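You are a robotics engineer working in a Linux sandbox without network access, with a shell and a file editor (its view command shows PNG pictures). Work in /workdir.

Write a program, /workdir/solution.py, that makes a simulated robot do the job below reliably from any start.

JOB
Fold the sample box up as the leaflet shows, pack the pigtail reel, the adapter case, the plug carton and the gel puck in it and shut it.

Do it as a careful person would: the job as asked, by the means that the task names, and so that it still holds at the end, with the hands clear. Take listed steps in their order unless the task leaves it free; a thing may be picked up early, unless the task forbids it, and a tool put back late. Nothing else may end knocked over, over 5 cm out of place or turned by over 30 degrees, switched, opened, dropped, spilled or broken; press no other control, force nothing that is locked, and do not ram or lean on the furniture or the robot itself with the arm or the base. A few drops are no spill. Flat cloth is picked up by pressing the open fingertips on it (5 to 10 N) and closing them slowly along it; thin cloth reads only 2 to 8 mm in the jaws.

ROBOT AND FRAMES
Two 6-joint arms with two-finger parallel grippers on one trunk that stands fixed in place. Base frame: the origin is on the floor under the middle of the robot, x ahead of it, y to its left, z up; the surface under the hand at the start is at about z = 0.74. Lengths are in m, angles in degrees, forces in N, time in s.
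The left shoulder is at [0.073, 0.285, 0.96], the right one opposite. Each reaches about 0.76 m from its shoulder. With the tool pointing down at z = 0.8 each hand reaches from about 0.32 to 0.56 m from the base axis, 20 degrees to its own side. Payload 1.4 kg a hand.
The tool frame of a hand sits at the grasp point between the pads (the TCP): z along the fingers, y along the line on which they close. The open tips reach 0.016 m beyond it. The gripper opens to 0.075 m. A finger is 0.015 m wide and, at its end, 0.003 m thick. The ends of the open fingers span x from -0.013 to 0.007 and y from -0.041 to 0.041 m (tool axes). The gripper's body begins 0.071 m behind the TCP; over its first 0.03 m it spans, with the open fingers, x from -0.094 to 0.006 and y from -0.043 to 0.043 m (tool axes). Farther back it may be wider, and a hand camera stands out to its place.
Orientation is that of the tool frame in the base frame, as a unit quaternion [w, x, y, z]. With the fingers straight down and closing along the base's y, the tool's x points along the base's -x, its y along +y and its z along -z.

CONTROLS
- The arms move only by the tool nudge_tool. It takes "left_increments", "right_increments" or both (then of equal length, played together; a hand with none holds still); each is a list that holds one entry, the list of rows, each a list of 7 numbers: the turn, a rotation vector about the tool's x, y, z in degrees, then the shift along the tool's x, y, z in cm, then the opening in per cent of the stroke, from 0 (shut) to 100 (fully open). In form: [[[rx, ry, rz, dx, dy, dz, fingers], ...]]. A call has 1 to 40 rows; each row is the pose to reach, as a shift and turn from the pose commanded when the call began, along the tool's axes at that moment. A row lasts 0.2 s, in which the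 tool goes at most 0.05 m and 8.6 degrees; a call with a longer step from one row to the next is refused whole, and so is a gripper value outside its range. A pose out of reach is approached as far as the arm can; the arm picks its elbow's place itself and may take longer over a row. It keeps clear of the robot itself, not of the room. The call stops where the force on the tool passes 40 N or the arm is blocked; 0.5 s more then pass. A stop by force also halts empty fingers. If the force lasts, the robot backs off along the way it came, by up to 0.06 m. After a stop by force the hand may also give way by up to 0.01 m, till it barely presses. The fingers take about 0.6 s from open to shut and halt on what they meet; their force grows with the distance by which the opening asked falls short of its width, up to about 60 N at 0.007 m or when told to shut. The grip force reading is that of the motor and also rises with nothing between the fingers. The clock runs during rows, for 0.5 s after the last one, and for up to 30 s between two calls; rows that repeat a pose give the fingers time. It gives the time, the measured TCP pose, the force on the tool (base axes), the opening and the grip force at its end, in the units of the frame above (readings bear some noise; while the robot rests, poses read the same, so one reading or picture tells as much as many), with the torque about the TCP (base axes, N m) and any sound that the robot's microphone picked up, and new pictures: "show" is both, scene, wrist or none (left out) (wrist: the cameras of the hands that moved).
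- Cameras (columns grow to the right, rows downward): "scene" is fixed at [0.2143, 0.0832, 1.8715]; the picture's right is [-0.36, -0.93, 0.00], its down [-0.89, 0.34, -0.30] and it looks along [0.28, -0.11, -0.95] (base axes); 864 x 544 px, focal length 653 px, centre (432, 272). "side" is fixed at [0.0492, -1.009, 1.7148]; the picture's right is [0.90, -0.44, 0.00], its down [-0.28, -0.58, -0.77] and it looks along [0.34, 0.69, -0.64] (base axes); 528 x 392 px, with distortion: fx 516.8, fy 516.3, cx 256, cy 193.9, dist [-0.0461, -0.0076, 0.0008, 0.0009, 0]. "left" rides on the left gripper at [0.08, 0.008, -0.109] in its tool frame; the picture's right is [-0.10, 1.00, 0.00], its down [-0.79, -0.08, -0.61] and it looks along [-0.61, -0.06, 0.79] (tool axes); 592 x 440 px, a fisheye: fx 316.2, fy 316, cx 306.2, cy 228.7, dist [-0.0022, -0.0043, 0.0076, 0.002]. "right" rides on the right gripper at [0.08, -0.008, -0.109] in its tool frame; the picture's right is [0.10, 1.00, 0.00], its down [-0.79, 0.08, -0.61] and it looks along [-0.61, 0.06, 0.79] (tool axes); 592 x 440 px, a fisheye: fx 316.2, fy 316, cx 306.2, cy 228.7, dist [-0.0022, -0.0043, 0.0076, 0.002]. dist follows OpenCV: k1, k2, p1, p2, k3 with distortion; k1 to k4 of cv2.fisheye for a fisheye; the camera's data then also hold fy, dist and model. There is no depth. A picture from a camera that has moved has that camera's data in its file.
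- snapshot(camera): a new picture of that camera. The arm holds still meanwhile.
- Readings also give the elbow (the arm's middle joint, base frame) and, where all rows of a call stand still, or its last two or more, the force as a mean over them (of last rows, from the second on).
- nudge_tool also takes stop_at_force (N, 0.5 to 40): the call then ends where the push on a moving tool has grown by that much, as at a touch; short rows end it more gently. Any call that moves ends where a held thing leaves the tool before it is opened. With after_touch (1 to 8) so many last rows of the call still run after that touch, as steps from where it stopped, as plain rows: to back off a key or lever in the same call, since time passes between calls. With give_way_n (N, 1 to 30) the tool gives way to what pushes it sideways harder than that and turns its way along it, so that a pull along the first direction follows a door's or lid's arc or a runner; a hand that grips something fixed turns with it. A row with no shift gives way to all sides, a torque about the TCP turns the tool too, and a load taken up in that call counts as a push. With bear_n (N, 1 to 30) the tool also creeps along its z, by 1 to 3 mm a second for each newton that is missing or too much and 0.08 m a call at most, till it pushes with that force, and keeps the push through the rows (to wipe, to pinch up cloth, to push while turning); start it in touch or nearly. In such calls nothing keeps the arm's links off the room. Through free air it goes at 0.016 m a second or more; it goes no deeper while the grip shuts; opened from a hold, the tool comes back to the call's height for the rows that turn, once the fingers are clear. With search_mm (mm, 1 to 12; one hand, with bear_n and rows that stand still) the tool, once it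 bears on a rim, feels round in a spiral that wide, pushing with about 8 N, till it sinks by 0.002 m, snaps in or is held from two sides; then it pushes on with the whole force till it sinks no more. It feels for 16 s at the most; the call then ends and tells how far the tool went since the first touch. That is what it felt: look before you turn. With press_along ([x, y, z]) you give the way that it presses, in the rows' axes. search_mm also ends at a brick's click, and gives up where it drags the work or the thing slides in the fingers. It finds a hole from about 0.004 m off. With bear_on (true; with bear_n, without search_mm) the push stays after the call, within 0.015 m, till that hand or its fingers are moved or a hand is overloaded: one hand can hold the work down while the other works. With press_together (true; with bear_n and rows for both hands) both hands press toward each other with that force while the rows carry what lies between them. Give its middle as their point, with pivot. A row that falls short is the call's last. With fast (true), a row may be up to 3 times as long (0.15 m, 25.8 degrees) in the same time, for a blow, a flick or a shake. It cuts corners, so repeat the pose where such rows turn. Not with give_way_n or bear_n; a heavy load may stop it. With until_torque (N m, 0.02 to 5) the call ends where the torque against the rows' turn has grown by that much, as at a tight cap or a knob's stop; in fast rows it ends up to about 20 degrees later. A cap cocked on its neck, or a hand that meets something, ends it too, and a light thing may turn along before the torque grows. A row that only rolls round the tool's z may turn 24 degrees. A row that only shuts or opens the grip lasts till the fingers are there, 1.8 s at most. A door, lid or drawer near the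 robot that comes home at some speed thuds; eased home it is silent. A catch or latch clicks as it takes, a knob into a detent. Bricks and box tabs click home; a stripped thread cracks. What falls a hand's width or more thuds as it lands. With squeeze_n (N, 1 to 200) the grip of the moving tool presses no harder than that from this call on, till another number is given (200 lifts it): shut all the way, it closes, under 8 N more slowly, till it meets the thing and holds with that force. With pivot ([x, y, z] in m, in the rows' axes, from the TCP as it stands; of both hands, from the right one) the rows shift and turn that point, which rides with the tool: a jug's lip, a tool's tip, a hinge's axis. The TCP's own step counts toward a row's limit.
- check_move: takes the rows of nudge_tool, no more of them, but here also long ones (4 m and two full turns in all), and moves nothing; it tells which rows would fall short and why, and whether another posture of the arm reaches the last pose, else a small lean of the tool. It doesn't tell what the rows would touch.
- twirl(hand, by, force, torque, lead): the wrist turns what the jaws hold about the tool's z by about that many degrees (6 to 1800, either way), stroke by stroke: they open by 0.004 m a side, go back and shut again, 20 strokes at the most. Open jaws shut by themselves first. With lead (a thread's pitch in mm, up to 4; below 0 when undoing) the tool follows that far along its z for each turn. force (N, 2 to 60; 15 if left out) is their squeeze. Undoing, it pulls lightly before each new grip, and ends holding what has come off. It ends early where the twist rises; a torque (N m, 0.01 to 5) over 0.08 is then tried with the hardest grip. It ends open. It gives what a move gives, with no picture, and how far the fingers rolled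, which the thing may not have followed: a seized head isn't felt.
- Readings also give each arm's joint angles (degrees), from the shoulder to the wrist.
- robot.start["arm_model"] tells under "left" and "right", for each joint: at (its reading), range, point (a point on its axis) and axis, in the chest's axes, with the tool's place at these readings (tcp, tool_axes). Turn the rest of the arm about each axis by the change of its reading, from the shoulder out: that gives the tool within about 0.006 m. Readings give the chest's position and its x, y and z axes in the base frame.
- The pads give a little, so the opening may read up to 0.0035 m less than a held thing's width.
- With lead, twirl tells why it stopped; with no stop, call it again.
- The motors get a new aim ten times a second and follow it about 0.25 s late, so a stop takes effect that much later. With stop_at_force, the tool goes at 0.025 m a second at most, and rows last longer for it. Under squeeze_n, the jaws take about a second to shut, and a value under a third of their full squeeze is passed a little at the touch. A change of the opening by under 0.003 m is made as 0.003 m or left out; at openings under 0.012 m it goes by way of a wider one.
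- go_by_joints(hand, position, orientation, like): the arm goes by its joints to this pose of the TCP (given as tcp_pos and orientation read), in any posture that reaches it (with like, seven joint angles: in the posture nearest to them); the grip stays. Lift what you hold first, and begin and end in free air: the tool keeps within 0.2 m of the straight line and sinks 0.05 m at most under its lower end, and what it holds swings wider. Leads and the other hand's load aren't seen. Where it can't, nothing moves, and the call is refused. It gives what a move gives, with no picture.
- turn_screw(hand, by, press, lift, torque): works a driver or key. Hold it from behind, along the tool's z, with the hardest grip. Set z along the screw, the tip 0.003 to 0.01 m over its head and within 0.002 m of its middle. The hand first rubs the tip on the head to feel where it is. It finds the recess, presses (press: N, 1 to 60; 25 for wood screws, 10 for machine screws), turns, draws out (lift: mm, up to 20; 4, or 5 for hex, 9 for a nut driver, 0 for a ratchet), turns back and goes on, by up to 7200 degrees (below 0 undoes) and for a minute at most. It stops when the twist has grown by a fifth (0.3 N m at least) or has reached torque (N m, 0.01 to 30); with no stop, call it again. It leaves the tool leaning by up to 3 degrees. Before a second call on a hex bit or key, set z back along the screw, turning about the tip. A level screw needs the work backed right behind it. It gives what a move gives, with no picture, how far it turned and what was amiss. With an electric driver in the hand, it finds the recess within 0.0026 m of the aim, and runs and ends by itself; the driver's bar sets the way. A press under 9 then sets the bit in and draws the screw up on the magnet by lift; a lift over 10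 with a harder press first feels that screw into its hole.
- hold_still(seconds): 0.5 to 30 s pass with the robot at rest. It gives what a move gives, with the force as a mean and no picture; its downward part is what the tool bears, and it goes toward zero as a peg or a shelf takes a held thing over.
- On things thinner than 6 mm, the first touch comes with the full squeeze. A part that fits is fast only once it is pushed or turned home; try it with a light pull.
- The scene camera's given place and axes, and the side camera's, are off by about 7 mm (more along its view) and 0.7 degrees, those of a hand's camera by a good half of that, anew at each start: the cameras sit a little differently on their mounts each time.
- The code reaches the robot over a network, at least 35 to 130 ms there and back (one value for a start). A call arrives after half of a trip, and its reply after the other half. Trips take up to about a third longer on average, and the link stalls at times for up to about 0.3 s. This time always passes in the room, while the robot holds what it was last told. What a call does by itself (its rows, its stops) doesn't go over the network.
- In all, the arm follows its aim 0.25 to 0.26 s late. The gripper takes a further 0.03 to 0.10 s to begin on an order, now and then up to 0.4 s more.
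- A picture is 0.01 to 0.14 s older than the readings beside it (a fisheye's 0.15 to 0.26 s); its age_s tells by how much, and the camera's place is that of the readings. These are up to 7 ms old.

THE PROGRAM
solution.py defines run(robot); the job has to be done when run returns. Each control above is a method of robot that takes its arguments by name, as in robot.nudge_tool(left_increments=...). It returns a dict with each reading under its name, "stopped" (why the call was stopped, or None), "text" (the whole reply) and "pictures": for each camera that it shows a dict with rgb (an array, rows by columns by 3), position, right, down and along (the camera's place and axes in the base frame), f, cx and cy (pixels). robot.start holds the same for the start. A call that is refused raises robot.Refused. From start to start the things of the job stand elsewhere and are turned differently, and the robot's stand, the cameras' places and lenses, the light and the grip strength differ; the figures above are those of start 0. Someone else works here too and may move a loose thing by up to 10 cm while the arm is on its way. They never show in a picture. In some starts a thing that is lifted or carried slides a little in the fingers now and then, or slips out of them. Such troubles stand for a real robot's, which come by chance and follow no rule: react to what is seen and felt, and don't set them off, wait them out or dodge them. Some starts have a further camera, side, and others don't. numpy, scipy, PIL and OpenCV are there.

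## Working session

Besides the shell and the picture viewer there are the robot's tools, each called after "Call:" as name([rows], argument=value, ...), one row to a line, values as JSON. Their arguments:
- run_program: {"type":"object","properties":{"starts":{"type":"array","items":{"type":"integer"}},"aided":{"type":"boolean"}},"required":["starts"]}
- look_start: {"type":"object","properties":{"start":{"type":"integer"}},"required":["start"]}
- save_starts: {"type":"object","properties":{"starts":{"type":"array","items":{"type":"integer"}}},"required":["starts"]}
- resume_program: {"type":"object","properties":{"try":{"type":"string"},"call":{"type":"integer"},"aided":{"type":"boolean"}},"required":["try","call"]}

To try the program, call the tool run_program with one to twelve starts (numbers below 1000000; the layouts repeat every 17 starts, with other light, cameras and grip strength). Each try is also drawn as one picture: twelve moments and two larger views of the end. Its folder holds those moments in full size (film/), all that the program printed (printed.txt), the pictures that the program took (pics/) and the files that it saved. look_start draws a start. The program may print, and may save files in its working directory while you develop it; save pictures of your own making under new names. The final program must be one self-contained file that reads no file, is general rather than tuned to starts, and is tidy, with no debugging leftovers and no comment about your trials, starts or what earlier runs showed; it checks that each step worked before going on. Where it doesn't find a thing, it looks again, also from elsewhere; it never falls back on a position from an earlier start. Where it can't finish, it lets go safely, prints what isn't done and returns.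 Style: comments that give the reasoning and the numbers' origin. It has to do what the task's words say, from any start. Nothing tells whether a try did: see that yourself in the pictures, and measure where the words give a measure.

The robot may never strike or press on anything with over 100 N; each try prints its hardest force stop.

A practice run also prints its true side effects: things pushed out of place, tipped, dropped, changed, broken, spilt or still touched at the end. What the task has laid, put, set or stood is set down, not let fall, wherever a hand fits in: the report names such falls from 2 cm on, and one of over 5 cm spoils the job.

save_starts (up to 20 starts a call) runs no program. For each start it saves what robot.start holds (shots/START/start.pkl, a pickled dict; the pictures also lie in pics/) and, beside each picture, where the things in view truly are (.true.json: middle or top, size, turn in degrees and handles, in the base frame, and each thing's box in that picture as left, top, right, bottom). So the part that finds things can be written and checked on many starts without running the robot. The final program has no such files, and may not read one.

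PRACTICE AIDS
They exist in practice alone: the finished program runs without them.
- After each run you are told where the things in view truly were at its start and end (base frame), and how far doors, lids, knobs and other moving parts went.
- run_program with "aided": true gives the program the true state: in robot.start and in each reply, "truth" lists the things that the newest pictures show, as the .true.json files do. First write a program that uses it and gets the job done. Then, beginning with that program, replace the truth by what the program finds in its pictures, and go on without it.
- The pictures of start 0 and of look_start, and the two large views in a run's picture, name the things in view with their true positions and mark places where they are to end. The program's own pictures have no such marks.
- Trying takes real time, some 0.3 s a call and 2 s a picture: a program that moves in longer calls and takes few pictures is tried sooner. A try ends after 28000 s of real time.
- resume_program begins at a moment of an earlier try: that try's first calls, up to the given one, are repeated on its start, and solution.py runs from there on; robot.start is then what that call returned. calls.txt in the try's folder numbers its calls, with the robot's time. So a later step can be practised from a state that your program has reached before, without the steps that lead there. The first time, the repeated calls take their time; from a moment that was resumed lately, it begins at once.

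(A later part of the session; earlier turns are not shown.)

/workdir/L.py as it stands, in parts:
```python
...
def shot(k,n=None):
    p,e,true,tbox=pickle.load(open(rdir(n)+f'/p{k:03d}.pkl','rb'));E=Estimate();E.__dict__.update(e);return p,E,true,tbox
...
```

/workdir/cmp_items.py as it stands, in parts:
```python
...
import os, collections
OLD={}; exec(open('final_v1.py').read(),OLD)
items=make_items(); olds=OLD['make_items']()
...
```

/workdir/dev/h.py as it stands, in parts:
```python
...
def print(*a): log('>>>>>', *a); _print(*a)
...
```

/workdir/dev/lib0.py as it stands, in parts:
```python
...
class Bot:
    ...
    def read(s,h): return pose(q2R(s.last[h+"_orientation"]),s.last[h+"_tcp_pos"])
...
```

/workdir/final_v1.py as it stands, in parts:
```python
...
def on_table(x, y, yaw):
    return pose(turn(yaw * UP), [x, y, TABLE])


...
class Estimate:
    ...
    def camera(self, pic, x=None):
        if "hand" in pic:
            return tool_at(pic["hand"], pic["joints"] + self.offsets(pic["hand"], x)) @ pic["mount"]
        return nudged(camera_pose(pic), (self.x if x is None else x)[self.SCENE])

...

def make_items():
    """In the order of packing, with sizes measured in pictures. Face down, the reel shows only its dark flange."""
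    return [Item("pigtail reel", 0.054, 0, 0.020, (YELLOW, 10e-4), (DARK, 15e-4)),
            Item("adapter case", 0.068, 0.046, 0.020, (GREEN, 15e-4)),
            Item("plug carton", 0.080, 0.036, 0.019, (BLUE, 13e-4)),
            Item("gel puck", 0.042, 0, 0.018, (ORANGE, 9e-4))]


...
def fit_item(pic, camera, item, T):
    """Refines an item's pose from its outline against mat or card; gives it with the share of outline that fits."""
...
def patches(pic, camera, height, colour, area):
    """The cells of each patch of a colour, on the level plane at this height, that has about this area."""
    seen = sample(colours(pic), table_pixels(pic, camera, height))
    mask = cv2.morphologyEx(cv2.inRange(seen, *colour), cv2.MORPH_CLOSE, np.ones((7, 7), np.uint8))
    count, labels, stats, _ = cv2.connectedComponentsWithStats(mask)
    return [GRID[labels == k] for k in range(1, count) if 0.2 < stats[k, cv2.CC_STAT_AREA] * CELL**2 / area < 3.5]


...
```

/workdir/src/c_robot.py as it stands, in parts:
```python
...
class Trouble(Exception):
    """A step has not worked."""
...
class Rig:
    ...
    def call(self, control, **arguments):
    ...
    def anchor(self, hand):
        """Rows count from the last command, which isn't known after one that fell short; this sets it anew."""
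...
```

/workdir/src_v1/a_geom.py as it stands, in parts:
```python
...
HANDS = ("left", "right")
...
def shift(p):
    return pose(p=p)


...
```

```bash
cd /workdir && grep "look left" runs/088_start115/log.txt | sed -E 's/box [0-9. -]+ y.* e\[[^]]*\]-?[0-9]+//' | cut -c1-140; ./mk flat
```

```text
[406] look left 143/0 l tip[  -2 -131   68] miss[0 1 3][0 0 0] g74.5/0 F[0 0 0]  front=43/41
[409] look left 70/1 l tip[  3 -90  47] miss[1 0 3][0 0 0] g74.5/0 F[1 0 1]  
[412] look left 62/1 l tip[  0 -90  44] miss[ 0  0 -1][0 0 0] g74.5/0 F[1 1 0]  
```

Call:
resume_program(try="087_start115", call=395, aided=true)

```text
start 115: the program ran to its end; ended at 664 s after 83 calls; force stops 0; side effects: none; picture: runs/089_start115/film.png
truly, at the start (base frame, m): sample box middle [0.339, -0.072, 0.741], turned -90.0 degrees; pigtail reel middle [0.511, 0.26, 0.75], turned 164.0 degrees; sample box inside top [0.341, -0.072, 0.743], turned -90.0 degrees; adapter case middle [0.432, -0.279, 0.75], turned -165.0 degrees; plug carton middle [0.254, 0.15, 0.749], turned -80.0 degrees; gel puck middle [0.231, -0.272, 0.749], turned 55.0 degrees; sample box right side middle [0.339, -0.186, 0.741], turned to 0.0 degrees (shut 90.0, open 0.0); sample box right back ear middle [0.438, -0.186, 0.741], turned to 0.0 degrees (shut 90.0, open 0.0); sample box right front ear middle [0.237, -0.186, 0.741], turned to -0.0 degrees (shut 90.0, open 0.0); sample box left front ear middle [0.237, 0.042, 0.741], turned to -0.0 degrees (shut 90.0, open 0.0); sample box left side middle [0.339, 0.042, 0.741], turned to 0.0 degrees (shut 90.0, open 0.0); sample box right lid wing middle [0.535, -0.176, 0.741], turned to 0.0 degrees (shut 90.0, open 0.0);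 sample box back wall middle [0.438, -0.072, 0.741], turned to -0.0 degrees (shut 90.0, open 0.0); sample box front wall middle [0.24, -0.072, 0.741], turned to -0.0 degrees (shut 90.0, open 0.0); sample box wall top middle [0.214, -0.072, 0.741], turned to -0.0 degrees (shut 90.0, open 0.0); sample box inner wall middle [0.188, -0.072, 0.741], turned to 0.0 degrees (shut 90.0, open 0.0)
truly, at the end (base frame, m): sample box middle [0.389, 0.009, 0.742], turned 177.0 degrees; pigtail reel middle [0.363, 0.426, 0.75], turned 156.0 degrees; sample box inside top [0.389, 0.008, 0.743], turned 177.0 degrees; adapter case middle [0.349, -0.426, 0.75], turned 180.0 degrees; plug carton middle [0.464, 0.434, 0.749], turned -1.0 degrees; gel puck middle [0.459, -0.424, 0.749], turned -14.0 degrees; sample box lid flap middle [0.375, -0.273, 0.742], turned to 0.5 degrees (shut 90.0, open 0.0); sample box right lid wing middle [0.275, -0.181, 0.742], turned to 0.1 degrees (shut 90.0, open 0.0); sample box lid middle [0.379, -0.184, 0.741], turned to 0.0 degrees (shut 90.0, open 0.0); sample box wall top middle [0.392, 0.083, 0.787], turned to 80.7 degrees (shut 90.0, open 0.0); sample box right front ear middle [0.329, 0.086, 0.765], turned to 89.6 degrees (shut 90.0, open 0.0); sample box front wall middle [0.392, 0.086, 0.764], turned to 89.4 degrees (shut 90.0, open 0.0); sample box inner wall middle [0.392, 0.079, 0.765], turned to 98.3 degrees (shut 90.0, open 0.0); sample box left lid wing middle [0.483, -0.192, 0.742], turned to 0.1 degrees (shut 90.0, open 0.0); sample box left front ear middle [0.456, 0.08, 0.765], turned to 89.6 degrees (shut 90.0, open 0.0); sample box back wall middle [0.384, -0.09, 0.742], turned to -0.0 degrees (shut 90.0, open 0.0)
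truly, parts that move: sample box right side turns from 90 (shut) to 0 (open) degrees: 0 at the start, 0 to 91.7 on the way, 88.8 at the end; sample box right back ear turns from 90 (shut) to 0 (open) degrees: 0 at the start, 0 to 81.4 on the way, 81.4 at the end; sample box right front ear turns from 90 (shut) to 0 (open) degrees: -0 at the start, -0 to 104.7 on the way, 89.6 at the end; sample box left front ear turns from 90 (shut) to 0 (open) degrees: -0 at the start, -0 to 105.2 on the way, 89.6 at the end; sample box left side turns from 90 (shut) to 0 (open) degrees: 0 at the start, 0 to 91.7 on the way, 88.8 at the end; sample box right lid wing turns from 90 (shut) to 0 (open) degrees: 0 at the start, 0 to 0.1 on the way, 0.1 at the end; sample box back wall turns from 90 (shut) to 0 (open) degrees: -0 at the start, -0 to -0 on the way, -0 at the end; sample box front wall turns from 90 (shut) to 0 (open) degrees: -0 at the start, -0 to 92.5 on the way, 89.4 at the end
While rolling the front wall over: test.
```

```bash
cd /workdir; grep -v "near \|look right" runs/089_start115/log.txt | sed -E 's/box [0-9. -]+ y-?[0-9]+ t[0-9]+ //' | cut -c1-160 | head -70
```

```text
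[403] pressing 22 (0, -1): r tip[ 3 63  0] miss[ 3  3 -4][1 0 0] g0.0/44 F[ 0  1 25] e[ 0 14  0]2 
[406] spoilt: l tip[ -3 -91  32] miss[ -3  -7 -12][-5  1  0] g74.8/1 F[0 0 2] e[ 0 14  0]2 front=45/40 top=59/57 inner=2/0
>>>>> While rolling the front wall over: test.
[415] !! anchor [-0.7  1.7 -0.3  0.1  0.2 -0.5]: e[ 0 17 -1]2 top=50/57 inner=1/0
[417] !! anchor [-0.2  1.7 -0.4  0.1 -0.   0.1]: e[ 0 17 -1]2 
[422] survey: 360/12 274/0 291/0 e[-1 14 -1]2 top=50/46 inner=1/12
[422] !! anchor [-0.2  1.7 -0.4  0.2 -0.   0.1]: e[-1 14 -1]2 
[431] pressing 22 (0, -1): r tip[ 3 64 -1] miss[ 3  6 -6][1 0 0] g0.0/40 F[ 0  1 25] e[-2 14  0]2 
[434] look left 94/0 l tip[  -1 -132   68] miss[ 1 -1  3][0 0 0] g74.5/0 F[ 0 -1  1] e[-2 14  0]2 front=45/41
[437] look left 34/6 l tip[  1 -89  44] miss[-1  0  1][0 0 0] g74.5/0 F[ 0 -1  1] e[-2 14  0]2 
[439] roll stand: l tip[  1 -59  73] miss[0 4 6][1 0 0] g74.8/1 F[-1 -5  0] e[-2 14  0]2 front=92/42 top=47/45 E+-=100/84 E--=100/83
[441] roll close: l tip[ -1 -65  58] miss[-1  4  4][ 0  1 -1] g46.8/1 F[ 1 -4  0] e[-2 14  0]2 S+=80/81 E+-=103/84 S-=79/81 E--=103/83
[443] roll 58: l tip[ -1 -62  58] miss[-2  3  6][1 1 0] g46.6/0 F[ 0 -4  0] e[-2 14  0]2 E+-=100/84
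[445] roll 46: l tip[ -1 -59  48] miss[-1  2  2][0 1 0] g46.6/1 F[ 0 -2  1] e[-2 14  0]2 front=91/42 top=57/45 inner=3/12 S+=81/81 E+-=101/84 S-=80/81
[447] roll 34: l tip[ -1 -58  44] miss[-1  1  4][1 1 0] g46.6/1 F[ 1 -2  3] e[-2 14  0]2 front=92/42 top=64/45 inner=9/12 S+=83/81 E+-=104/84 S-=83/81 E--=105/8
[449] roll 23: l tip[  0 -57  41] miss[0 1 9][1 0 0] g42.8/1 F[ 2 -5 10] e[-2 14  0]2 top=67/45 inner=15/12
[451] roll 13: l tip[  0 -56  30] miss[0 3 6][1 0 0] g39.9/0 F[ 2 -4  9] e[-2 14  0]2 front=91/42 top=91/45 S+=92/81 E+-=101/84 S-=92/81 E--=101/83
[452] !! stopped in row 4 (left hand): the held thing left the tool; the commanded pose is now the measured one ['stopped in row 4 (left hand): the held thing l
[454] roll 4: l tip[  0 -57  22] miss[0 4 4][1 0 0] g33.2/3 F[ 1 -4  8] e[-2 14  0]2 top=98/45 inner=33/12 E+-=93/84 E--=93/83
[455] !! stopped in row 3 (left hand): the held thing left the tool; the commanded pose is now the measured one ['stopped in row 3 (left hand): the held thing l
[457] roll -2: l tip[  1 -60  20] miss[1 5 5][2 0 0] g24.8/5 F[ 2 -5  3] e[-2 14  0]2 inner=48/12
[462] squeezed: l tip[  0 -68  22] miss[0 5 7][2 0 0] g11.1/29 F[ 3 -5  3] e[-2 14  0]2 top=69/45 inner=105/12 S+=88/81 E+-=91/84 S-=88/81 E--=91/83
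[464] dragged -8: l tip[  0 -68  21] miss[0 4 6][ 3 -1  0] g12.4/30 F[ 2 -6  9] e[-2 14  0]2 
[466] dragged -14: l tip[  1 -70  20] miss[1 2 6][ 2 -2  0] g12.6/31 F[ 0 -6 11] e[-2 14  0]2 top=75/45 S+=88/81 S-=88/81
[467] !! None ['heard: click, click']
[468] dragged -19: l tip[  1 -70  19] miss[1 2 5][ 2 -2  0] g14.9/33 F[ 2 -7 16] e[-2 14  0]2 top=80/45 inner=100/12
[477] survey: 364/4 290/2 364/1 e[-1 14 -1]2 front=89/90 top=81/82 inner=98/98 S+=89/88 E+-=90/90 S-=89/89 E--=90/90
=== mark front_rolled call 478 t=664
```

```bash
cd /workdir && cat > dev/flat.py <<'E'
_new_roll = roll_front
def roll_front(rig):
    if not getattr(rig, "spoilt", 0):
        rig.spoilt = 1
        rig.call("hold_still", seconds=0.5)
        for h in HANDS: rig.anchor(h)
        raise Trouble("test")
    _new_roll(rig)
STAGES = STAGES[:7]
E
./mk flat
```

```text
(no output)
```

Call:
resume_program(try="087_start115", call=426, aided=true)

```text
start 115: the program ran to its end; ended at 667 s after 62 calls; force stops 0; side effects: none; picture: runs/090_start115/film.png
truly, at the start (base frame, m): sample box middle [0.339, -0.072, 0.741], turned -90.0 degrees; pigtail reel middle [0.511, 0.26, 0.75], turned 164.0 degrees; sample box inside top [0.341, -0.072, 0.743], turned -90.0 degrees; adapter case middle [0.432, -0.279, 0.75], turned -165.0 degrees; plug carton middle [0.254, 0.15, 0.749], turned -80.0 degrees; gel puck middle [0.231, -0.272, 0.749], turned 55.0 degrees; sample box right side middle [0.339, -0.186, 0.741], turned to 0.0 degrees (shut 90.0, open 0.0); sample box right back ear middle [0.438, -0.186, 0.741], turned to 0.0 degrees (shut 90.0, open 0.0); sample box right front ear middle [0.237, -0.186, 0.741], turned to -0.0 degrees (shut 90.0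, open 0.0); sample box left front ear middle [0.237, 0.042, 0.741], turned to -0.0 degrees (shut 90.0, open 0.0); sample box left side middle [0.339, 0.042, 0.741], turned to 0.0 degrees (shut 90.0, open 0.0); sample box right lid wing middle [0.535, -0.176, 0.741], turned to 0.0 degrees (shut 90.0, open 0.0); sample box back wall middle [0.438, -0.072, 0.741], turned to -0.0 degrees (shut 90.0, open 0.0); sample box front wall middle [0.24, -0.072, 0.741], turned to -0.0 degrees (shut 90.0, open 0.0); sample box wall top middle [0.214, -0.072, 0.741], turned to -0.0 degrees (shut 90.0, open 0.0); sample box inner wall middle [0.188, -0.072, 0.741], turned to 0.0 degrees (shut 90.0, open 0.0)
truly, at the end (base frame, m): sample box middle [0.389, 0.008, 0.742], turned 177.0 degrees; pigtail reel middle [0.363, 0.426, 0.75], turned 156.0 degrees; sample box inside top [0.389, 0.007, 0.743], turned 177.0 degrees; adapter case middle [0.349, -0.426, 0.75], turned 180.0 degrees; plug carton middle [0.464, 0.434, 0.749], turned -1.0 degrees; gel puck middle [0.459, -0.424, 0.749], turned -14.0 degrees; sample box lid flap middle [0.375, -0.274, 0.742], turned to 0.5 degrees (shut 90.0, open 0.0); sample box right lid wing middle [0.275, -0.183, 0.742], turned to 0.1 degrees (shut 90.0, open 0.0); sample box lid middle [0.38, -0.185, 0.741], turned to -0.0 degrees (shut 90.0, open 0.0); sample box wall top middle [0.392, 0.082, 0.787], turned to 80.2 degrees (shut 90.0, open 0.0); sample box right front ear middle [0.329, 0.085, 0.765], turned to 89.6 degrees (shut 90.0, open 0.0); sample box front wall middle [0.393, 0.085, 0.764], turned to 89.4 degrees (shut 90.0, open 0.0); sample box left lid wing middle [0.483, -0.193, 0.742], turned to 0.1 degrees (shut 90.0, open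 0.0); sample box inner wall middle [0.392, 0.078, 0.766], turned to 98.7 degrees (shut 90.0, open 0.0); sample box left front ear middle [0.456, 0.079, 0.765], turned to 89.6 degrees (shut 90.0, open 0.0); sample box back wall middle [0.384, -0.091, 0.742], turned to 0.0 degrees (shut 90.0, open 0.0)
truly, parts that move: sample box right side turns from 90 (shut) to 0 (open) degrees: 0 at the start, 0 to 90 on the way, 88.8 at the end; sample box right back ear turns from 90 (shut) to 0 (open) degrees: 0 at the start, 0 to 81.4 on the way, 81.3 at the end; sample box right front ear turns from 90 (shut) to 0 (open) degrees: -0 at the start, -0 to 99.8 on the way, 89.6 at the end; sample box left front ear turns from 90 (shut) to 0 (open) degrees: -0 at the start, -0 to 99.9 on the way, 89.6 at the end; sample box left side turns from 90 (shut) to 0 (open) degrees: 0 at the start, 0 to 90 on the way, 88.8 at the end; sample box right lid wing turns from 90 (shut) to 0 (open) degrees: 0 at the start, 0 to 0.1 on the way, 0.1 at the end; sample box back wall turns from 90 (shut) to 0 (open) degrees: -0 at the start, -0 to 1 on the way, 0 at the end; sample box front wall turns from 90 (shut) to 0 (open) degrees: -0 at the start, -0 to 91.7 on the way, 89.4 at the end
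While rolling the front wall over: test.
```

```bash
cd /workdir; grep -v "near \|look right\|anchor" runs/090_start115/log.txt | sed -E 's/box [0-9. -]+ y-?[0-9]+ t[0-9]+ //' | cut -c1-150 | head -50
```

```text
>>>>> While rolling the front wall over: test.
[402] survey: 347/2 323/1 300/0 e[ 0 13 -1]2 front=18/16 top=50/55
[410] pressing 22 (0, -1): r tip[ 4 63 -1] miss[ 4  4 -5][ 1 -1  0] g0.0/40 F[ 1  1 26] e[-1 13  0]2 
[413] look left 135/1 l tip[   0 -138   60] miss[ 1 -2  1][0 0 0] g74.5/0 F[ 0 -1  1] e[-1 13  0]2 inner=1/-1
[416] look left 141/1 l tip[   1 -134   59] miss[ 1 -1  0][0 0 0] g74.5/0 F[2 0 1] e[-1 13  0]2 
[419] look left 107/1 l tip[  1 -94  39] miss[0 0 1][0 0 0] g74.5/0 F[ 0 -1  0] e[-1 13  0]2 
[421] roll stand: l tip[  2 -60  67] miss[1 1 1][-1  0  1] g74.8/2 F[ 1 -6  0] e[-1 13 -2]2 front=90/18 top=49/53 E+-=97/84 E--=96/83
[423] roll close: l tip[  2 -66  55] miss[1 2 1][-1  0  0] g48.1/1 F[ 3 -4  0] e[-1 14  0]2 front=92/18 E+-=99/84 E--=99/83
[425] roll 58: l tip[  0 -63  54] miss[0 2 3][0 0 0] g48.1/0 F[ 1 -4 -1] e[-1 14  0]2 front=92/18
[427] roll 46: l tip[  0 -59  49] miss[0 2 2][0 1 0] g47.9/0 F[ 1 -3  2] e[-1 14  0]2 front=92/18 top=53/53 inner=7/-1
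[429] roll 34: l tip[  0 -60  47] miss[ 0 -1  8][1 0 0] g44.9/0 F[ 1 -5  6] e[-1 14  0]2 inner=15/-1
[431] roll 23: l tip[  1 -59  39] miss[ 1 -1  7][1 0 0] g42.0/0 F[ 2 -5 10] e[-1 14  0]2 front=91/18 top=56/53 inner=37/-1 S+=83/81 S-=84/81
[433] roll 13: l tip[  2 -57  16] miss[ 2  2 -8][0 0 0] g39.1/1 F[ 0 -1  4] e[-1 14  0]2 top=92/53 inner=40/-1 S+=90/81 E+-=93/84 S-=90/81 E--=93/83
[435] roll 4: l tip[  3 -59  13] miss[ 3  3 -5][1 0 0] g32.8/2 F[ 2 -4  3] e[-1 14  0]2 front=88/18 top=97/53 inner=47/-1 E+-=90/84 E--=90/83
[436] !! stopped in row 3 (left hand): the held thing left the tool; the commanded pose is now the measured one ['stopped in row 3 (left hand): the he
[438] roll -2: l tip[  3 -62  12] miss[ 3  3 -3][1 0 0] g26.0/4 F[ 2 -5  0] e[-1 14  0]2 front=89/18 inner=58/-1
[443] squeezed: l tip[  3 -70  13] miss[ 3  3 -2][1 0 0] g8.8/26 F[ 2 -2 -1] e[-1 14 -1]2 top=75/53 inner=106/-1
[445] dragged -8: l tip[  3 -71  14] miss[3 1 0][ 1 -1  1] g10.3/35 F[ 4 -8  6] e[-1 14 -2]2 top=78/53 inner=102/-1
[446] !! None ['heard: click, click']
[447] dragged -14: l tip[  4 -71  11] miss[ 4  1 -3][ 3 -2  1] g13.9/32 F[ 1 -9 10] e[-1 14  0]2 top=81/53 inner=100/-1
[456] survey: 375/4 301/2 369/0 e[ 0 14 -1]2 front=89/89 top=80/82 inner=99/98 S+=89/88 E+-=90/90 S-=89/89 E--=90/90
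=== mark front_rolled call 457 t=667
```

```bash
cd /workdir && cat > dev/doubt.py <<'E'
_find = find_item
def find_item(pic, camera, item):
    T = _find(pic, camera, item)
    if T is not None and "hand" not in pic and item.name in ("plug carton", "adapter case") and any(s.name == "all_packed" for s in traceback.extract_stack()):
        T = shift([0.025, 0.03, 0]) @ T
    return T
E
./mk doubt
```

```text
(no output)
```

Call:
run_program(starts=[106,123], aided=true)

```text
start 106: the program ran to its end; ended at 1179 s after 857 calls; force stops 0; side effects: none; picture: runs/091_start106/film.png
truly, at the start (base frame, m): sample box middle [0.464, -0.121, 0.741], turned 71.0 degrees; pigtail reel middle [0.425, 0.242, 0.75], turned -17.0 degrees; sample box inside top [0.462, -0.12, 0.743], turned 71.0 degrees; adapter case middle [0.39, -0.46, 0.75], turned 81.0 degrees; plug carton middle [0.351, 0.105, 0.749], turned -21.0 degrees; gel puck middle [0.233, -0.296, 0.749], turned -26.0 degrees; sample box right lid wing middle [0.311, 0.041, 0.741], turned to 0.0 degrees (shut 90.0, open 0.0); sample box lid middle [0.281, -0.059, 0.741], turned to 0.0 degrees (shut 90.0, open 0.0); sample box lid flap middle [0.196, -0.03, 0.741], turned to 0.0 degrees (shut 90.0, open 0.0); sample box back wall middle [0.37, -0.089, 0.741], turned to -0.0 degrees (shut 90.0, open 0.0); sample box right back ear middle [0.407, 0.019, 0.741], turned to 0.0 degrees (shut 90.0, open 0.0); sample box left lid wing middle [0.244, -0.156, 0.741], turned to 0.0 degrees (shut 90.0, open 0.0); sample box left back ear middle [0.334, -0.197, 0.741], turned to 0.0 degrees (shut 90.0, open 0.0); sample box left side middle [0.427, -0.229, 0.741], turned to 0.0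 degrees (shut 90.0, open 0.0); sample box right side middle [0.5, -0.012, 0.741], turned to 0.0 degrees (shut 90.0, open 0.0); sample box left front ear middle [0.523, -0.261, 0.741], turned to -0.0 degrees (shut 90.0, open 0.0)
truly, at the end (base frame, m): sample box middle [0.419, 0.049, 0.741], turned -177.0 degrees; pigtail reel middle [0.375, 0.073, 0.753], turned -97.0 degrees; sample box inside top [0.419, 0.047, 0.743], turned -177.0 degrees; plug carton middle [0.394, 0.01, 0.752], turned -177.0 degrees; gel puck middle [0.463, 0.017, 0.752], turned -157.0 degrees; sample box right front ear middle [0.353, 0.119, 0.764], turned to 89.6 degrees (shut 90.0, open 0.0); sample box wall top middle [0.416, 0.122, 0.787], turned to 83.3 degrees (shut 90.0, open 0.0); sample box front wall middle [0.416, 0.125, 0.764], turned to 89.4 degrees (shut 90.0, open 0.0); sample box inner wall middle [0.416, 0.118, 0.765], turned to 95.7 degrees (shut 90.0, open 0.0); sample box lid flap middle [0.416, 0.114, 0.763], turned to 84.8 degrees (shut 90.0, open 0.0); sample box left front ear middle [0.479, 0.125, 0.764], turned to 89.6 degrees (shut 90.0, open 0.0); sample box right side middle [0.328, 0.044, 0.764], turned to 89.6 degrees (shut 90.0, open 0.0); sample box right lid wing middle [0.332, 0.04, 0.767], turned to 87.6 degrees (shut 90.0, open 0.0); sample box lid middle [0.42, 0.042, 0.784], turned to 94.8 degrees (shut 90.0, open 0.0); sample box right back ear middle [0.357, -0.028, 0.764], turned to 89.5 degrees (shut 90.0, open 0.0); sample box back wall middle [0.423, -0.029, 0.764], turned to 87.3 degrees (shut 90.0, open 0.0)
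truly, parts that move: sample box right lid wing turns from 90 (shut) to 0 (open) degrees: 0 at the start, 0 to 150 on the way, 87.6 at the end; sample box lid turns from 90 (shut) to 0 (open) degrees: 0 at the start, -1.1 to 94.8 on the way, 94.8 at the end; sample box lid flap turns from 90 (shut) to 0 (open) degrees: 0 at the start, 0 to 108.7 on the way, 84.8 at the end; sample box back wall turns from 90 (shut) to 0 (open) degrees: -0 at the start, -2.7 to 90.6 on the way, 87.3 at the end; sample box right back ear turns from 90 (shut) to 0 (open) degrees: 0 at the start, -17.3 to 141.7 on the way, 89.5 at the end; sample box left lid wing turns from 90 (shut) to 0 (open) degrees: 0 at the start, 0 to 150.9 on the way, 87.6 at the end; sample box left back ear turns from 90 (shut) to 0 (open) degrees: 0 at the start, -22.4 to 141.9 on the way, 89.7 at the end; sample box left side turns from 90 (shut) to 0 (open) degrees: 0 at the start, 0 to 143.7 on the way, 89.6 at the end

start 123: the program ran to its end; ended at 1178 s after 833 calls; force stops 0; side effects: none; picture: runs/091_start123/film.png
truly, at the start (base frame, m): sample box middle [0.464, -0.121, 0.741], turned 71.0 degrees; pigtail reel middle [0.425, 0.242, 0.75], turned -17.0 degrees; sample box inside top [0.462, -0.12, 0.743], turned 71.0 degrees; adapter case middle [0.39, -0.46, 0.75], turned 81.0 degrees; plug carton middle [0.351, 0.105, 0.749], turned -21.0 degrees; gel puck middle [0.233, -0.296, 0.749], turned -26.0 degrees; sample box left back ear middle [0.334, -0.197, 0.741], turned to 0.0 degrees (shut 90.0, open 0.0); sample box right lid wing middle [0.311, 0.041, 0.741], turned to 0.0 degrees (shut 90.0, open 0.0); sample box left side middle [0.427, -0.229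, 0.741], turned to 0.0 degrees (shut 90.0, open 0.0); sample box left lid wing middle [0.244, -0.156, 0.741], turned to 0.0 degrees (shut 90.0, open 0.0); sample box lid middle [0.281, -0.059, 0.741], turned to 0.0 degrees (shut 90.0, open 0.0); sample box lid flap middle [0.196, -0.03, 0.741], turned to 0.0 degrees (shut 90.0, open 0.0); sample box back wall middle [0.37, -0.089, 0.741], turned to -0.0 degrees (shut 90.0, open 0.0); sample box right back ear middle [0.407, 0.019, 0.741], turned to 0.0 degrees (shut 90.0, open 0.0); sample box left front ear middle [0.523, -0.261, 0.741], turned to -0.0 degrees (shut 90.0, open 0.0); sample box front wall middle [0.558, -0.152, 0.741], turned to -0.0 degrees (shut 90.0, open 0.0)
truly, at the end (base frame, m): sample box middle [0.418, 0.043, 0.741], turned -177.0 degrees; pigtail reel middle [0.372, 0.071, 0.753], turned -58.0 degrees; sample box inside top [0.418, 0.042, 0.743], turned -177.0 degrees; plug carton middle [0.385, 0.011, 0.752], turned -176.0 degrees; gel puck middle [0.458, 0.014, 0.752], turned -142.0 degrees; sample box right front ear middle [0.35, 0.113, 0.764], turned to 89.6 degrees (shut 90.0, open 0.0); sample box wall top middle [0.413, 0.117, 0.787], turned to 81.3 degrees (shut 90.0, open 0.0); sample box front wall middle [0.413, 0.12, 0.764], turned to 89.4 degrees (shut 90.0, open 0.0); sample box inner wall middle [0.414, 0.113, 0.765], turned to 97.7 degrees (shut 90.0, open 0.0); sample box lid flap middle [0.414, 0.108, 0.762], turned to 84.5 degrees (shut 90.0, open 0.0); sample box left front ear middle [0.476, 0.12, 0.764], turned to 89.6 degrees (shut 90.0, open 0.0); sample box right back ear middle [0.356, -0.034, 0.764], turned to 89.8 degrees (shut 90.0, open 0.0); sample box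 right side middle [0.326, 0.038, 0.764], turned to 89.7 degrees (shut 90.0, open 0.0); sample box right lid wing middle [0.33, 0.033, 0.766], turned to 87.6 degrees (shut 90.0, open 0.0); sample box back wall middle [0.422, -0.034, 0.764], turned to 87.5 degrees (shut 90.0, open 0.0); sample box lid middle [0.418, 0.036, 0.783], turned to 95.1 degrees (shut 90.0, open 0.0)
truly, parts that move: sample box left back ear turns from 90 (shut) to 0 (open) degrees: 0 at the start, -21.1 to 141.1 on the way, 89.8 at the end; sample box right lid wing turns from 90 (shut) to 0 (open) degrees: 0 at the start, -0.3 to 149.8 on the way, 87.6 at the end; sample box left side turns from 90 (shut) to 0 (open) degrees: 0 at the start, 0 to 143.1 on the way, 89.7 at the end; sample box left lid wing turns from 90 (shut) to 0 (open) degrees: 0 at the start, -0.3 to 150.2 on the way, 87.6 at the end; sample box lid turns from 90 (shut) to 0 (open) degrees: 0 at the start, -1.3 to 95.1 on the way, 95.1 at the end; sample box lid flap turns from 90 (shut) to 0 (open) degrees: 0 at the start, 0 to 120.5 on the way, 84.5 at the end; sample box back wall turns from 90 (shut) to 0 (open) degrees: -0 at the start, -2.5 to 90.6 on the way, 87.5 at the end; sample box right back ear turns from 90 (shut) to 0 (open) degrees: 0 at the start, -16.8 to 141.9 on the way, 89.8 at the end
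```

```bash
cd /workdir; ./summ 2 20; grep -h "seen \|close by" runs/091_*/log.txt | cut -c1-120
```

```text
## 091_start106 lid_shut call 857 t=1178
sides_up [431] !! None ["right hand out of reach, approached as far as the arm can: row 4 (row 4: the arm would meet the robot's body; short by 0.004 m and 0.0
edges_in [758] [758] plug carton has moved: [0.405, -0.012, 0.752] -128.0 0 err [ 8. -7.] l tip[-14  39  73] miss[0 2 1][1 0 0] g63.0/0
edges_in [772] [772] adapter case has moved: [0.391, 0.07, 0.753] -128.0 0 err [11. -6.] l tip[-72 -24  49] miss[-1  0 -1][0 0 0] g72.0
## 091_start123 lid_shut call 833 t=1178
 [15] [15] gel puck has moved: [0.221, -0.391, 0.749] -24.0 0 err [3. 3.] r tip[-243  168   51] miss[ 0  1 -1][0 0 0] g67.9/0 
sides_up [418] !! None ["right hand out of reach, approached as far as the arm can: row 4 (row 4: the arm would meet the robot's body; short by 0.005 m and 0.0
edges_in [735] [735] plug carton has moved: [0.402, -0.017, 0.752] -127.0 0 err [12. -4.] l tip[ 4 36 73] miss[3 1 1][ 0 -1  0] g62.6/0
edges_in [749] [749] adapter case has moved: [0.399, 0.067, 0.753] -127.0 0 err [10. -6.] l tip[-71 -31  48] miss[ 1 -7 -2][-2  0  0] g
[754] gel puck seen True packed True: [0.444, 0.044, 0.752] -108.0 0 err [13. -6.] box 0.394 0.030 0 y-128 t0 e[11 -5  0
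[754] plug carton seen True packed False: [0.405, -0.012, 0.752] -128.0 0 err [36. 23.] box 0.394 0.030 0 y-128 t0 e[11 
[767] plug carton from close by packed True: [0.405, -0.012, 0.752] -128.0 0 err [11. -4.] box 0.394 0.030 0 y-128 t0 e[
[768] adapter case seen True packed False: [0.391, 0.07, 0.753] -128.0 0 err [40. 25.] box 0.394 0.030 0 y-128 t0 e[11 -
[778] adapter case from close by packed True: [0.391, 0.07, 0.753] -128.0 0 err [12. -4.] box 0.394 0.030 0 y-128 t0 e[1
[779] pigtail reel seen True packed True: [0.345, 0.014, 0.753] -47.0 0 err [12. -5.] box 0.393 0.031 0 y-127 t0 e[12 -6
[731] gel puck seen True packed True: [0.447, 0.04, 0.752] -93.0 0 err [14. -5.] box 0.400 0.027 0 y-127 t0 e[ 8 -3  0]-
[731] plug carton seen True packed False: [0.402, -0.017, 0.752] -127.0 0 err [33. 19.] box 0.400 0.027 0 y-127 t0 e[ 8 
[744] plug carton from close by packed True: [0.402, -0.017, 0.752] -127.0 0 err [10. -7.] box 0.400 0.027 0 y-127 t0 e[
[745] adapter case seen True packed False: [0.399, 0.067, 0.753] -127.0 0 err [35. 27.] box 0.400 0.027 0 y-127 t0 e[ 8 
[755] adapter case from close by packed True: [0.399, 0.067, 0.753] -127.0 0 err [12. -3.] box 0.400 0.027 0 y-127 t0 e[
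[756] pigtail reel seen False packed True: [0.349, 0.012, 0.753] -9.0 0 err [13. -6.] box 0.399 0.028 0 y-127 t0 e[ 9 -4
```

```bash
cd /workdir; for s in 106 123; do grep -B4 -A3 "out of reach" runs/091_start$s/log.txt | cut -c1-260; echo; done; cat > t4.py <<'E'
exec(open('L.py').read())
OLD={}; exec(open('final_v1.py').read(),OLD)
it=make_items()[0]; o=OLD['make_items']()[0]; ims=[]
ks=sorted(int(f[-7:-4]) for f in glob.glob('runs/091_start123/p*.pkl')); 
for k in [k for k in ks if 724<k<732]:
    p,E,true,tb=shot(k,'091_start123'); C=E.camera(p)
    print(k,'hand' in p,p['f'],OLD['find_item'](p,C,o) is not None,find_item(p,C,it) is not None)
    for look in it.looks:
        for cells,px in patches(p,C,it,*look):
            T,s=fit_item(p,C,it,on_table(*cells.mean(0),0)); print('   ',look[1],cells.mean(0),len(cells),T[:2,3],round(s,2))
E
python3 t4.py
```

```text
[420] held: r tip[73 47 28] miss[ 0 -2  3][0 0 0] g2.1/52 F[-1 -1  2] box 0.359 -0.065 0 y-95 t0 e[10 -4  0]-1 E++=142/9
[424] look right 246/1 r tip[71 78 65] miss[-1  3 -1][0 0 0] g30.0/0 F[ 0  1 -1] box 0.359 -0.065 0 y-95 t0 e[11 -4  0]-1 E+-=-2/-2 E++=82/83
[427] look right 120/0 r tip[108 -93  61] miss[-1  0  1][0 0 1] g50.2/0 F[0 1 0] box 0.359 -0.065 0 y-95 t0 e[10 -3  0]-1 
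[430] look right 122/0 r tip[106 -96  54] miss[0 1 0][0 0 0] g50.2/0 F[1 0 1] box 0.359 -0.065 0 y-95 t0 e[10 -3  0]-1 
[431] !! None ["right hand out of reach, approached as far as the arm can: row 4 (row 4: the arm would meet the robot's body; short by 0.004 m and 0.0 degrees)"]
[433] pinched: r tip[ 79 -93  28] miss[5 5 2][ 1 -1  0] g2.1/52 F[ 1 -4 -1] box 0.361 -0.066 0 y-94 t0 e[ 8 -2  0]-2 E+-=41/-2
[436] held: r tip[ 79 -50  27] miss[ 6 -1  2][-1 -1 -1] g2.1/52 F[0 3 7] box 0.360 -0.066 0 y-94 t0 e[ 9 -2  0]-2 E+-=142/40
[440] look right 204/0 r tip[ 77 -71  66] miss[-1  6  3][0 0 0] g30.0/0 F[-1  0  0] box 0.360 -0.066 0 y-94 t0 e[10 -3  0]-1 E+-=82/83

[407] held: r tip[74 48 26] miss[ 0 -1  1][0 0 0] g1.9/52 F[-2  0  3] box 0.351 -0.060 0 y-94 t0 e[ 9 -5  0]-1 E++=142/8
[411] look right 218/0 r tip[74 75 63] miss[ 2 -1 -3][0 0 0] g30.1/0 F[ 0  1 -1] box 0.351 -0.060 0 y-94 t0 e[10 -5  0]-1 E+-=-1/-2 E++=82/83
[414] look right 103/0 r tip[110 -93  57] miss[ 1 -2 -2][0 0 0] g49.9/0 F[1 0 1] box 0.351 -0.060 0 y-94 t0 e[ 9 -4  0]-1 
[417] look right 105/0 r tip[105 -96  53] miss[-1  0  0][0 0 0] g49.9/0 F[0 0 1] box 0.351 -0.060 0 y-94 t0 e[ 9 -4  0]-1 
[418] !! None ["right hand out of reach, approached as far as the arm can: row 4 (row 4: the arm would meet the robot's body; short by 0.005 m and 0.0 degrees)"]
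[420] pinched: r tip[ 78 -94  30] miss[4 4 4][ 1 -1  0] g2.2/52 F[ 1 -2  1] box 0.352 -0.061 0 y-93 t0 e[ 8 -3  0]-2 S+=82/83 E+-=40/-2
[423] held: r tip[ 79 -50  30] miss[5 0 4][-1  0 -1] g2.2/52 F[-1  2  4] box 0.351 -0.062 0 y-94 t0 e[ 9 -2  0]-1 E+-=141/40
[427] look right 203/1 r tip[ 81 -74  67] miss[1 2 5][0 0 0] g30.1/0 F[ 0  0 -1] box 0.351 -0.063 0 y-94 t0 e[ 9 -3  0]-1 S+=82/83 E+-=82/83

726 True 316.2 True True
    0.001 [0.357 0.012] 240 [0.357 0.01 ] 0.59
    0.0015 [0.189 0.618] 912 [0.193 0.596] 0.32
    0.0015 [0.366 0.022] 398 [0.357 0.01 ] 0.59
    0.0015 [0.862 0.083] 745 [0.865 0.09 ] 0.07
728 False 360.9 False False
    0.001 [0.359 0.006] 254 [0.356 0.006] 0.41
    0.0015 [0.359 0.006] 106 [0.356 0.006] 0.39
    0.0015 [ 0.37  -0.014] 165 [ 0.368 -0.024] 0.09
    0.0015 [ 0.372 -0.032] 112 [ 0.353 -0.032] 0.25
    0.0015 [0.841 0.353] 183 [0.828 0.37 ] 0.07
    0.0015 [0.85  0.472] 278 [0.85  0.472] 0.0
    0.0015 [0.864 0.215] 345 [0.864 0.215] 0.0
730 True 316.2 False False
    0.001 [0.365 0.005] 138 [0.377 0.007] 0.16
    0.0015 [0.141 0.122] 694 [0.135 0.109] 0.11
    0.0015 [0.374 0.002] 102 [0.378 0.005] 0.14
    0.0015 [0.39 0.55] 380 [0.39 0.55] 0.0
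    0.0015 [ 0.422 -0.637] 553 [ 0.429 -0.653] 0.34
    0.0015 [ 0.715 -0.638] 369 [ 0.691 -0.66 ] 0.36
    0.0015 [ 0.789 -0.638] 466 [ 0.787 -0.656] 0.3
731 True 316.2 False False
    0.001 [0.357 0.008] 159 [0.36  0.008] 0.11
    0.0015 [ 0.347 -0.648] 173 [ 0.347 -0.648] 0.0
    0.0015 [0.387 0.011] 193 [0.374 0.008] 0.14
    0.0015 [0.689 0.653] 155 [0.689 0.653] 0.0
```

```bash
cd /workdir; ls; wc -l src/*.py; cat mkfinal
```

```text
G.py
L.py
__pycache__
c1.txt
c2.txt
cmp_items.py
cov0.pkl
cov1.pkl
dev
dl
dry.py
dryx.py
final_copy.py
final_v1.py
geo.py
ld.py
lg
lgf
lgs
log.txt
lr
mk
mkfinal
mont.py
pics
resume.txt
rl
rl2
runs
shots
solution.py
src
src_old
src_v1
start0
summ
t.py
t1.py
t10.py
t11.py
t116.py
t12.py
t13.py
t14.py
t15.py
t16.py
t17.py
t18.py
t19.py
t2.py
t20.py
t21.py
t22.py
t23.py
t24.py
t25.py
t26.py
t27.py
t28.py
t3.pkl
t3.py
t4.py
t5.py
t6.py
t7.py
t8.py
t9.py
v.py
va.py
   158 src/a_geom.py
   535 src/b_vision.py
   363 src/c_robot.py
   231 src/d_items.py
   820 src/e_fold.py
   130 src/f_main.py
  2237 total
#!/bin/bash
cd /workdir; cat src/[a-f]_*.py | grep -v 'rig\.note(\|self\.note(' > solution.py; python3 -m py_compile solution.py; cp solution.py final_copy.py
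awk 'length>120{print "long", FNR}' solution.py; wc -l solution.py
python3 - <<'P'
import ast,collections
src=open('/workdir/solution.py').read(); t=ast.parse(src)
loads=collections.Counter(n.id for n in ast.walk(t) if isinstance(n,ast.Name) and isinstance(n.ctx,ast.Load))
attrs=collections.Counter(n.attr for n in ast.walk(t) if isinstance(n,ast.Attribute) and isinstance(n.ctx,ast.Load))
for n in ast.walk(t):
    if isinstance(n,(ast.FunctionDef,ast.ClassDef)) and not loads[n.name] and not attrs[n.name] and n.name not in('run','__init__'): print('unused def',n.name)
    if isinstance(n,ast.Attribute) and isinstance(n.ctx,ast.Store) and not attrs[n.attr]: print('unused attr',n.attr)
    if isinstance(n,ast.FunctionDef):
        L={m.id for m in ast.walk(n) if isinstance(m,ast.Name) and isinstance(m.ctx,ast.Load)}
        S={m.id for m in ast.walk(n) if isinstance(m,ast.Name) and isinstance(m.ctx,ast.Store)}|{a.arg for a in n.args.args}
        for s in S-L-{'_','self'}: print('unused',s,'in',n.name)
for n in t.body:
    if isinstance(n,ast.Assign):
        for m in ast.walk(n.targets[0]):
            if isinstance(m,ast.Name) and not loads[m.id]: print('unused global',m.id)
    if isinstance(n,(ast.Import,ast.ImportFrom)):
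        for a in n.names:
            if not loads[a.asname or a.name]: print('unused import',a.name)
import builtins
D={n.name for n in ast.walk(t) if isinstance(n,(ast.FunctionDef,ast.ClassDef))}|{m.id for m in ast.walk(t) if isinstance(m,ast.Name) and isinstance(m.ctx,ast.Store)}|{a.arg for a in ast.walk(t) if isinstance(a,ast.arg)}|{a.asname or a.name for a in ast.walk(t) if isinstance(a,ast.alias)}|{h.name for h in ast.walk(t) if isinstance(h,ast.ExceptHandler)}
print('undefined',[k for k in loads if k not in D and not hasattr(builtins,k)])
P
```

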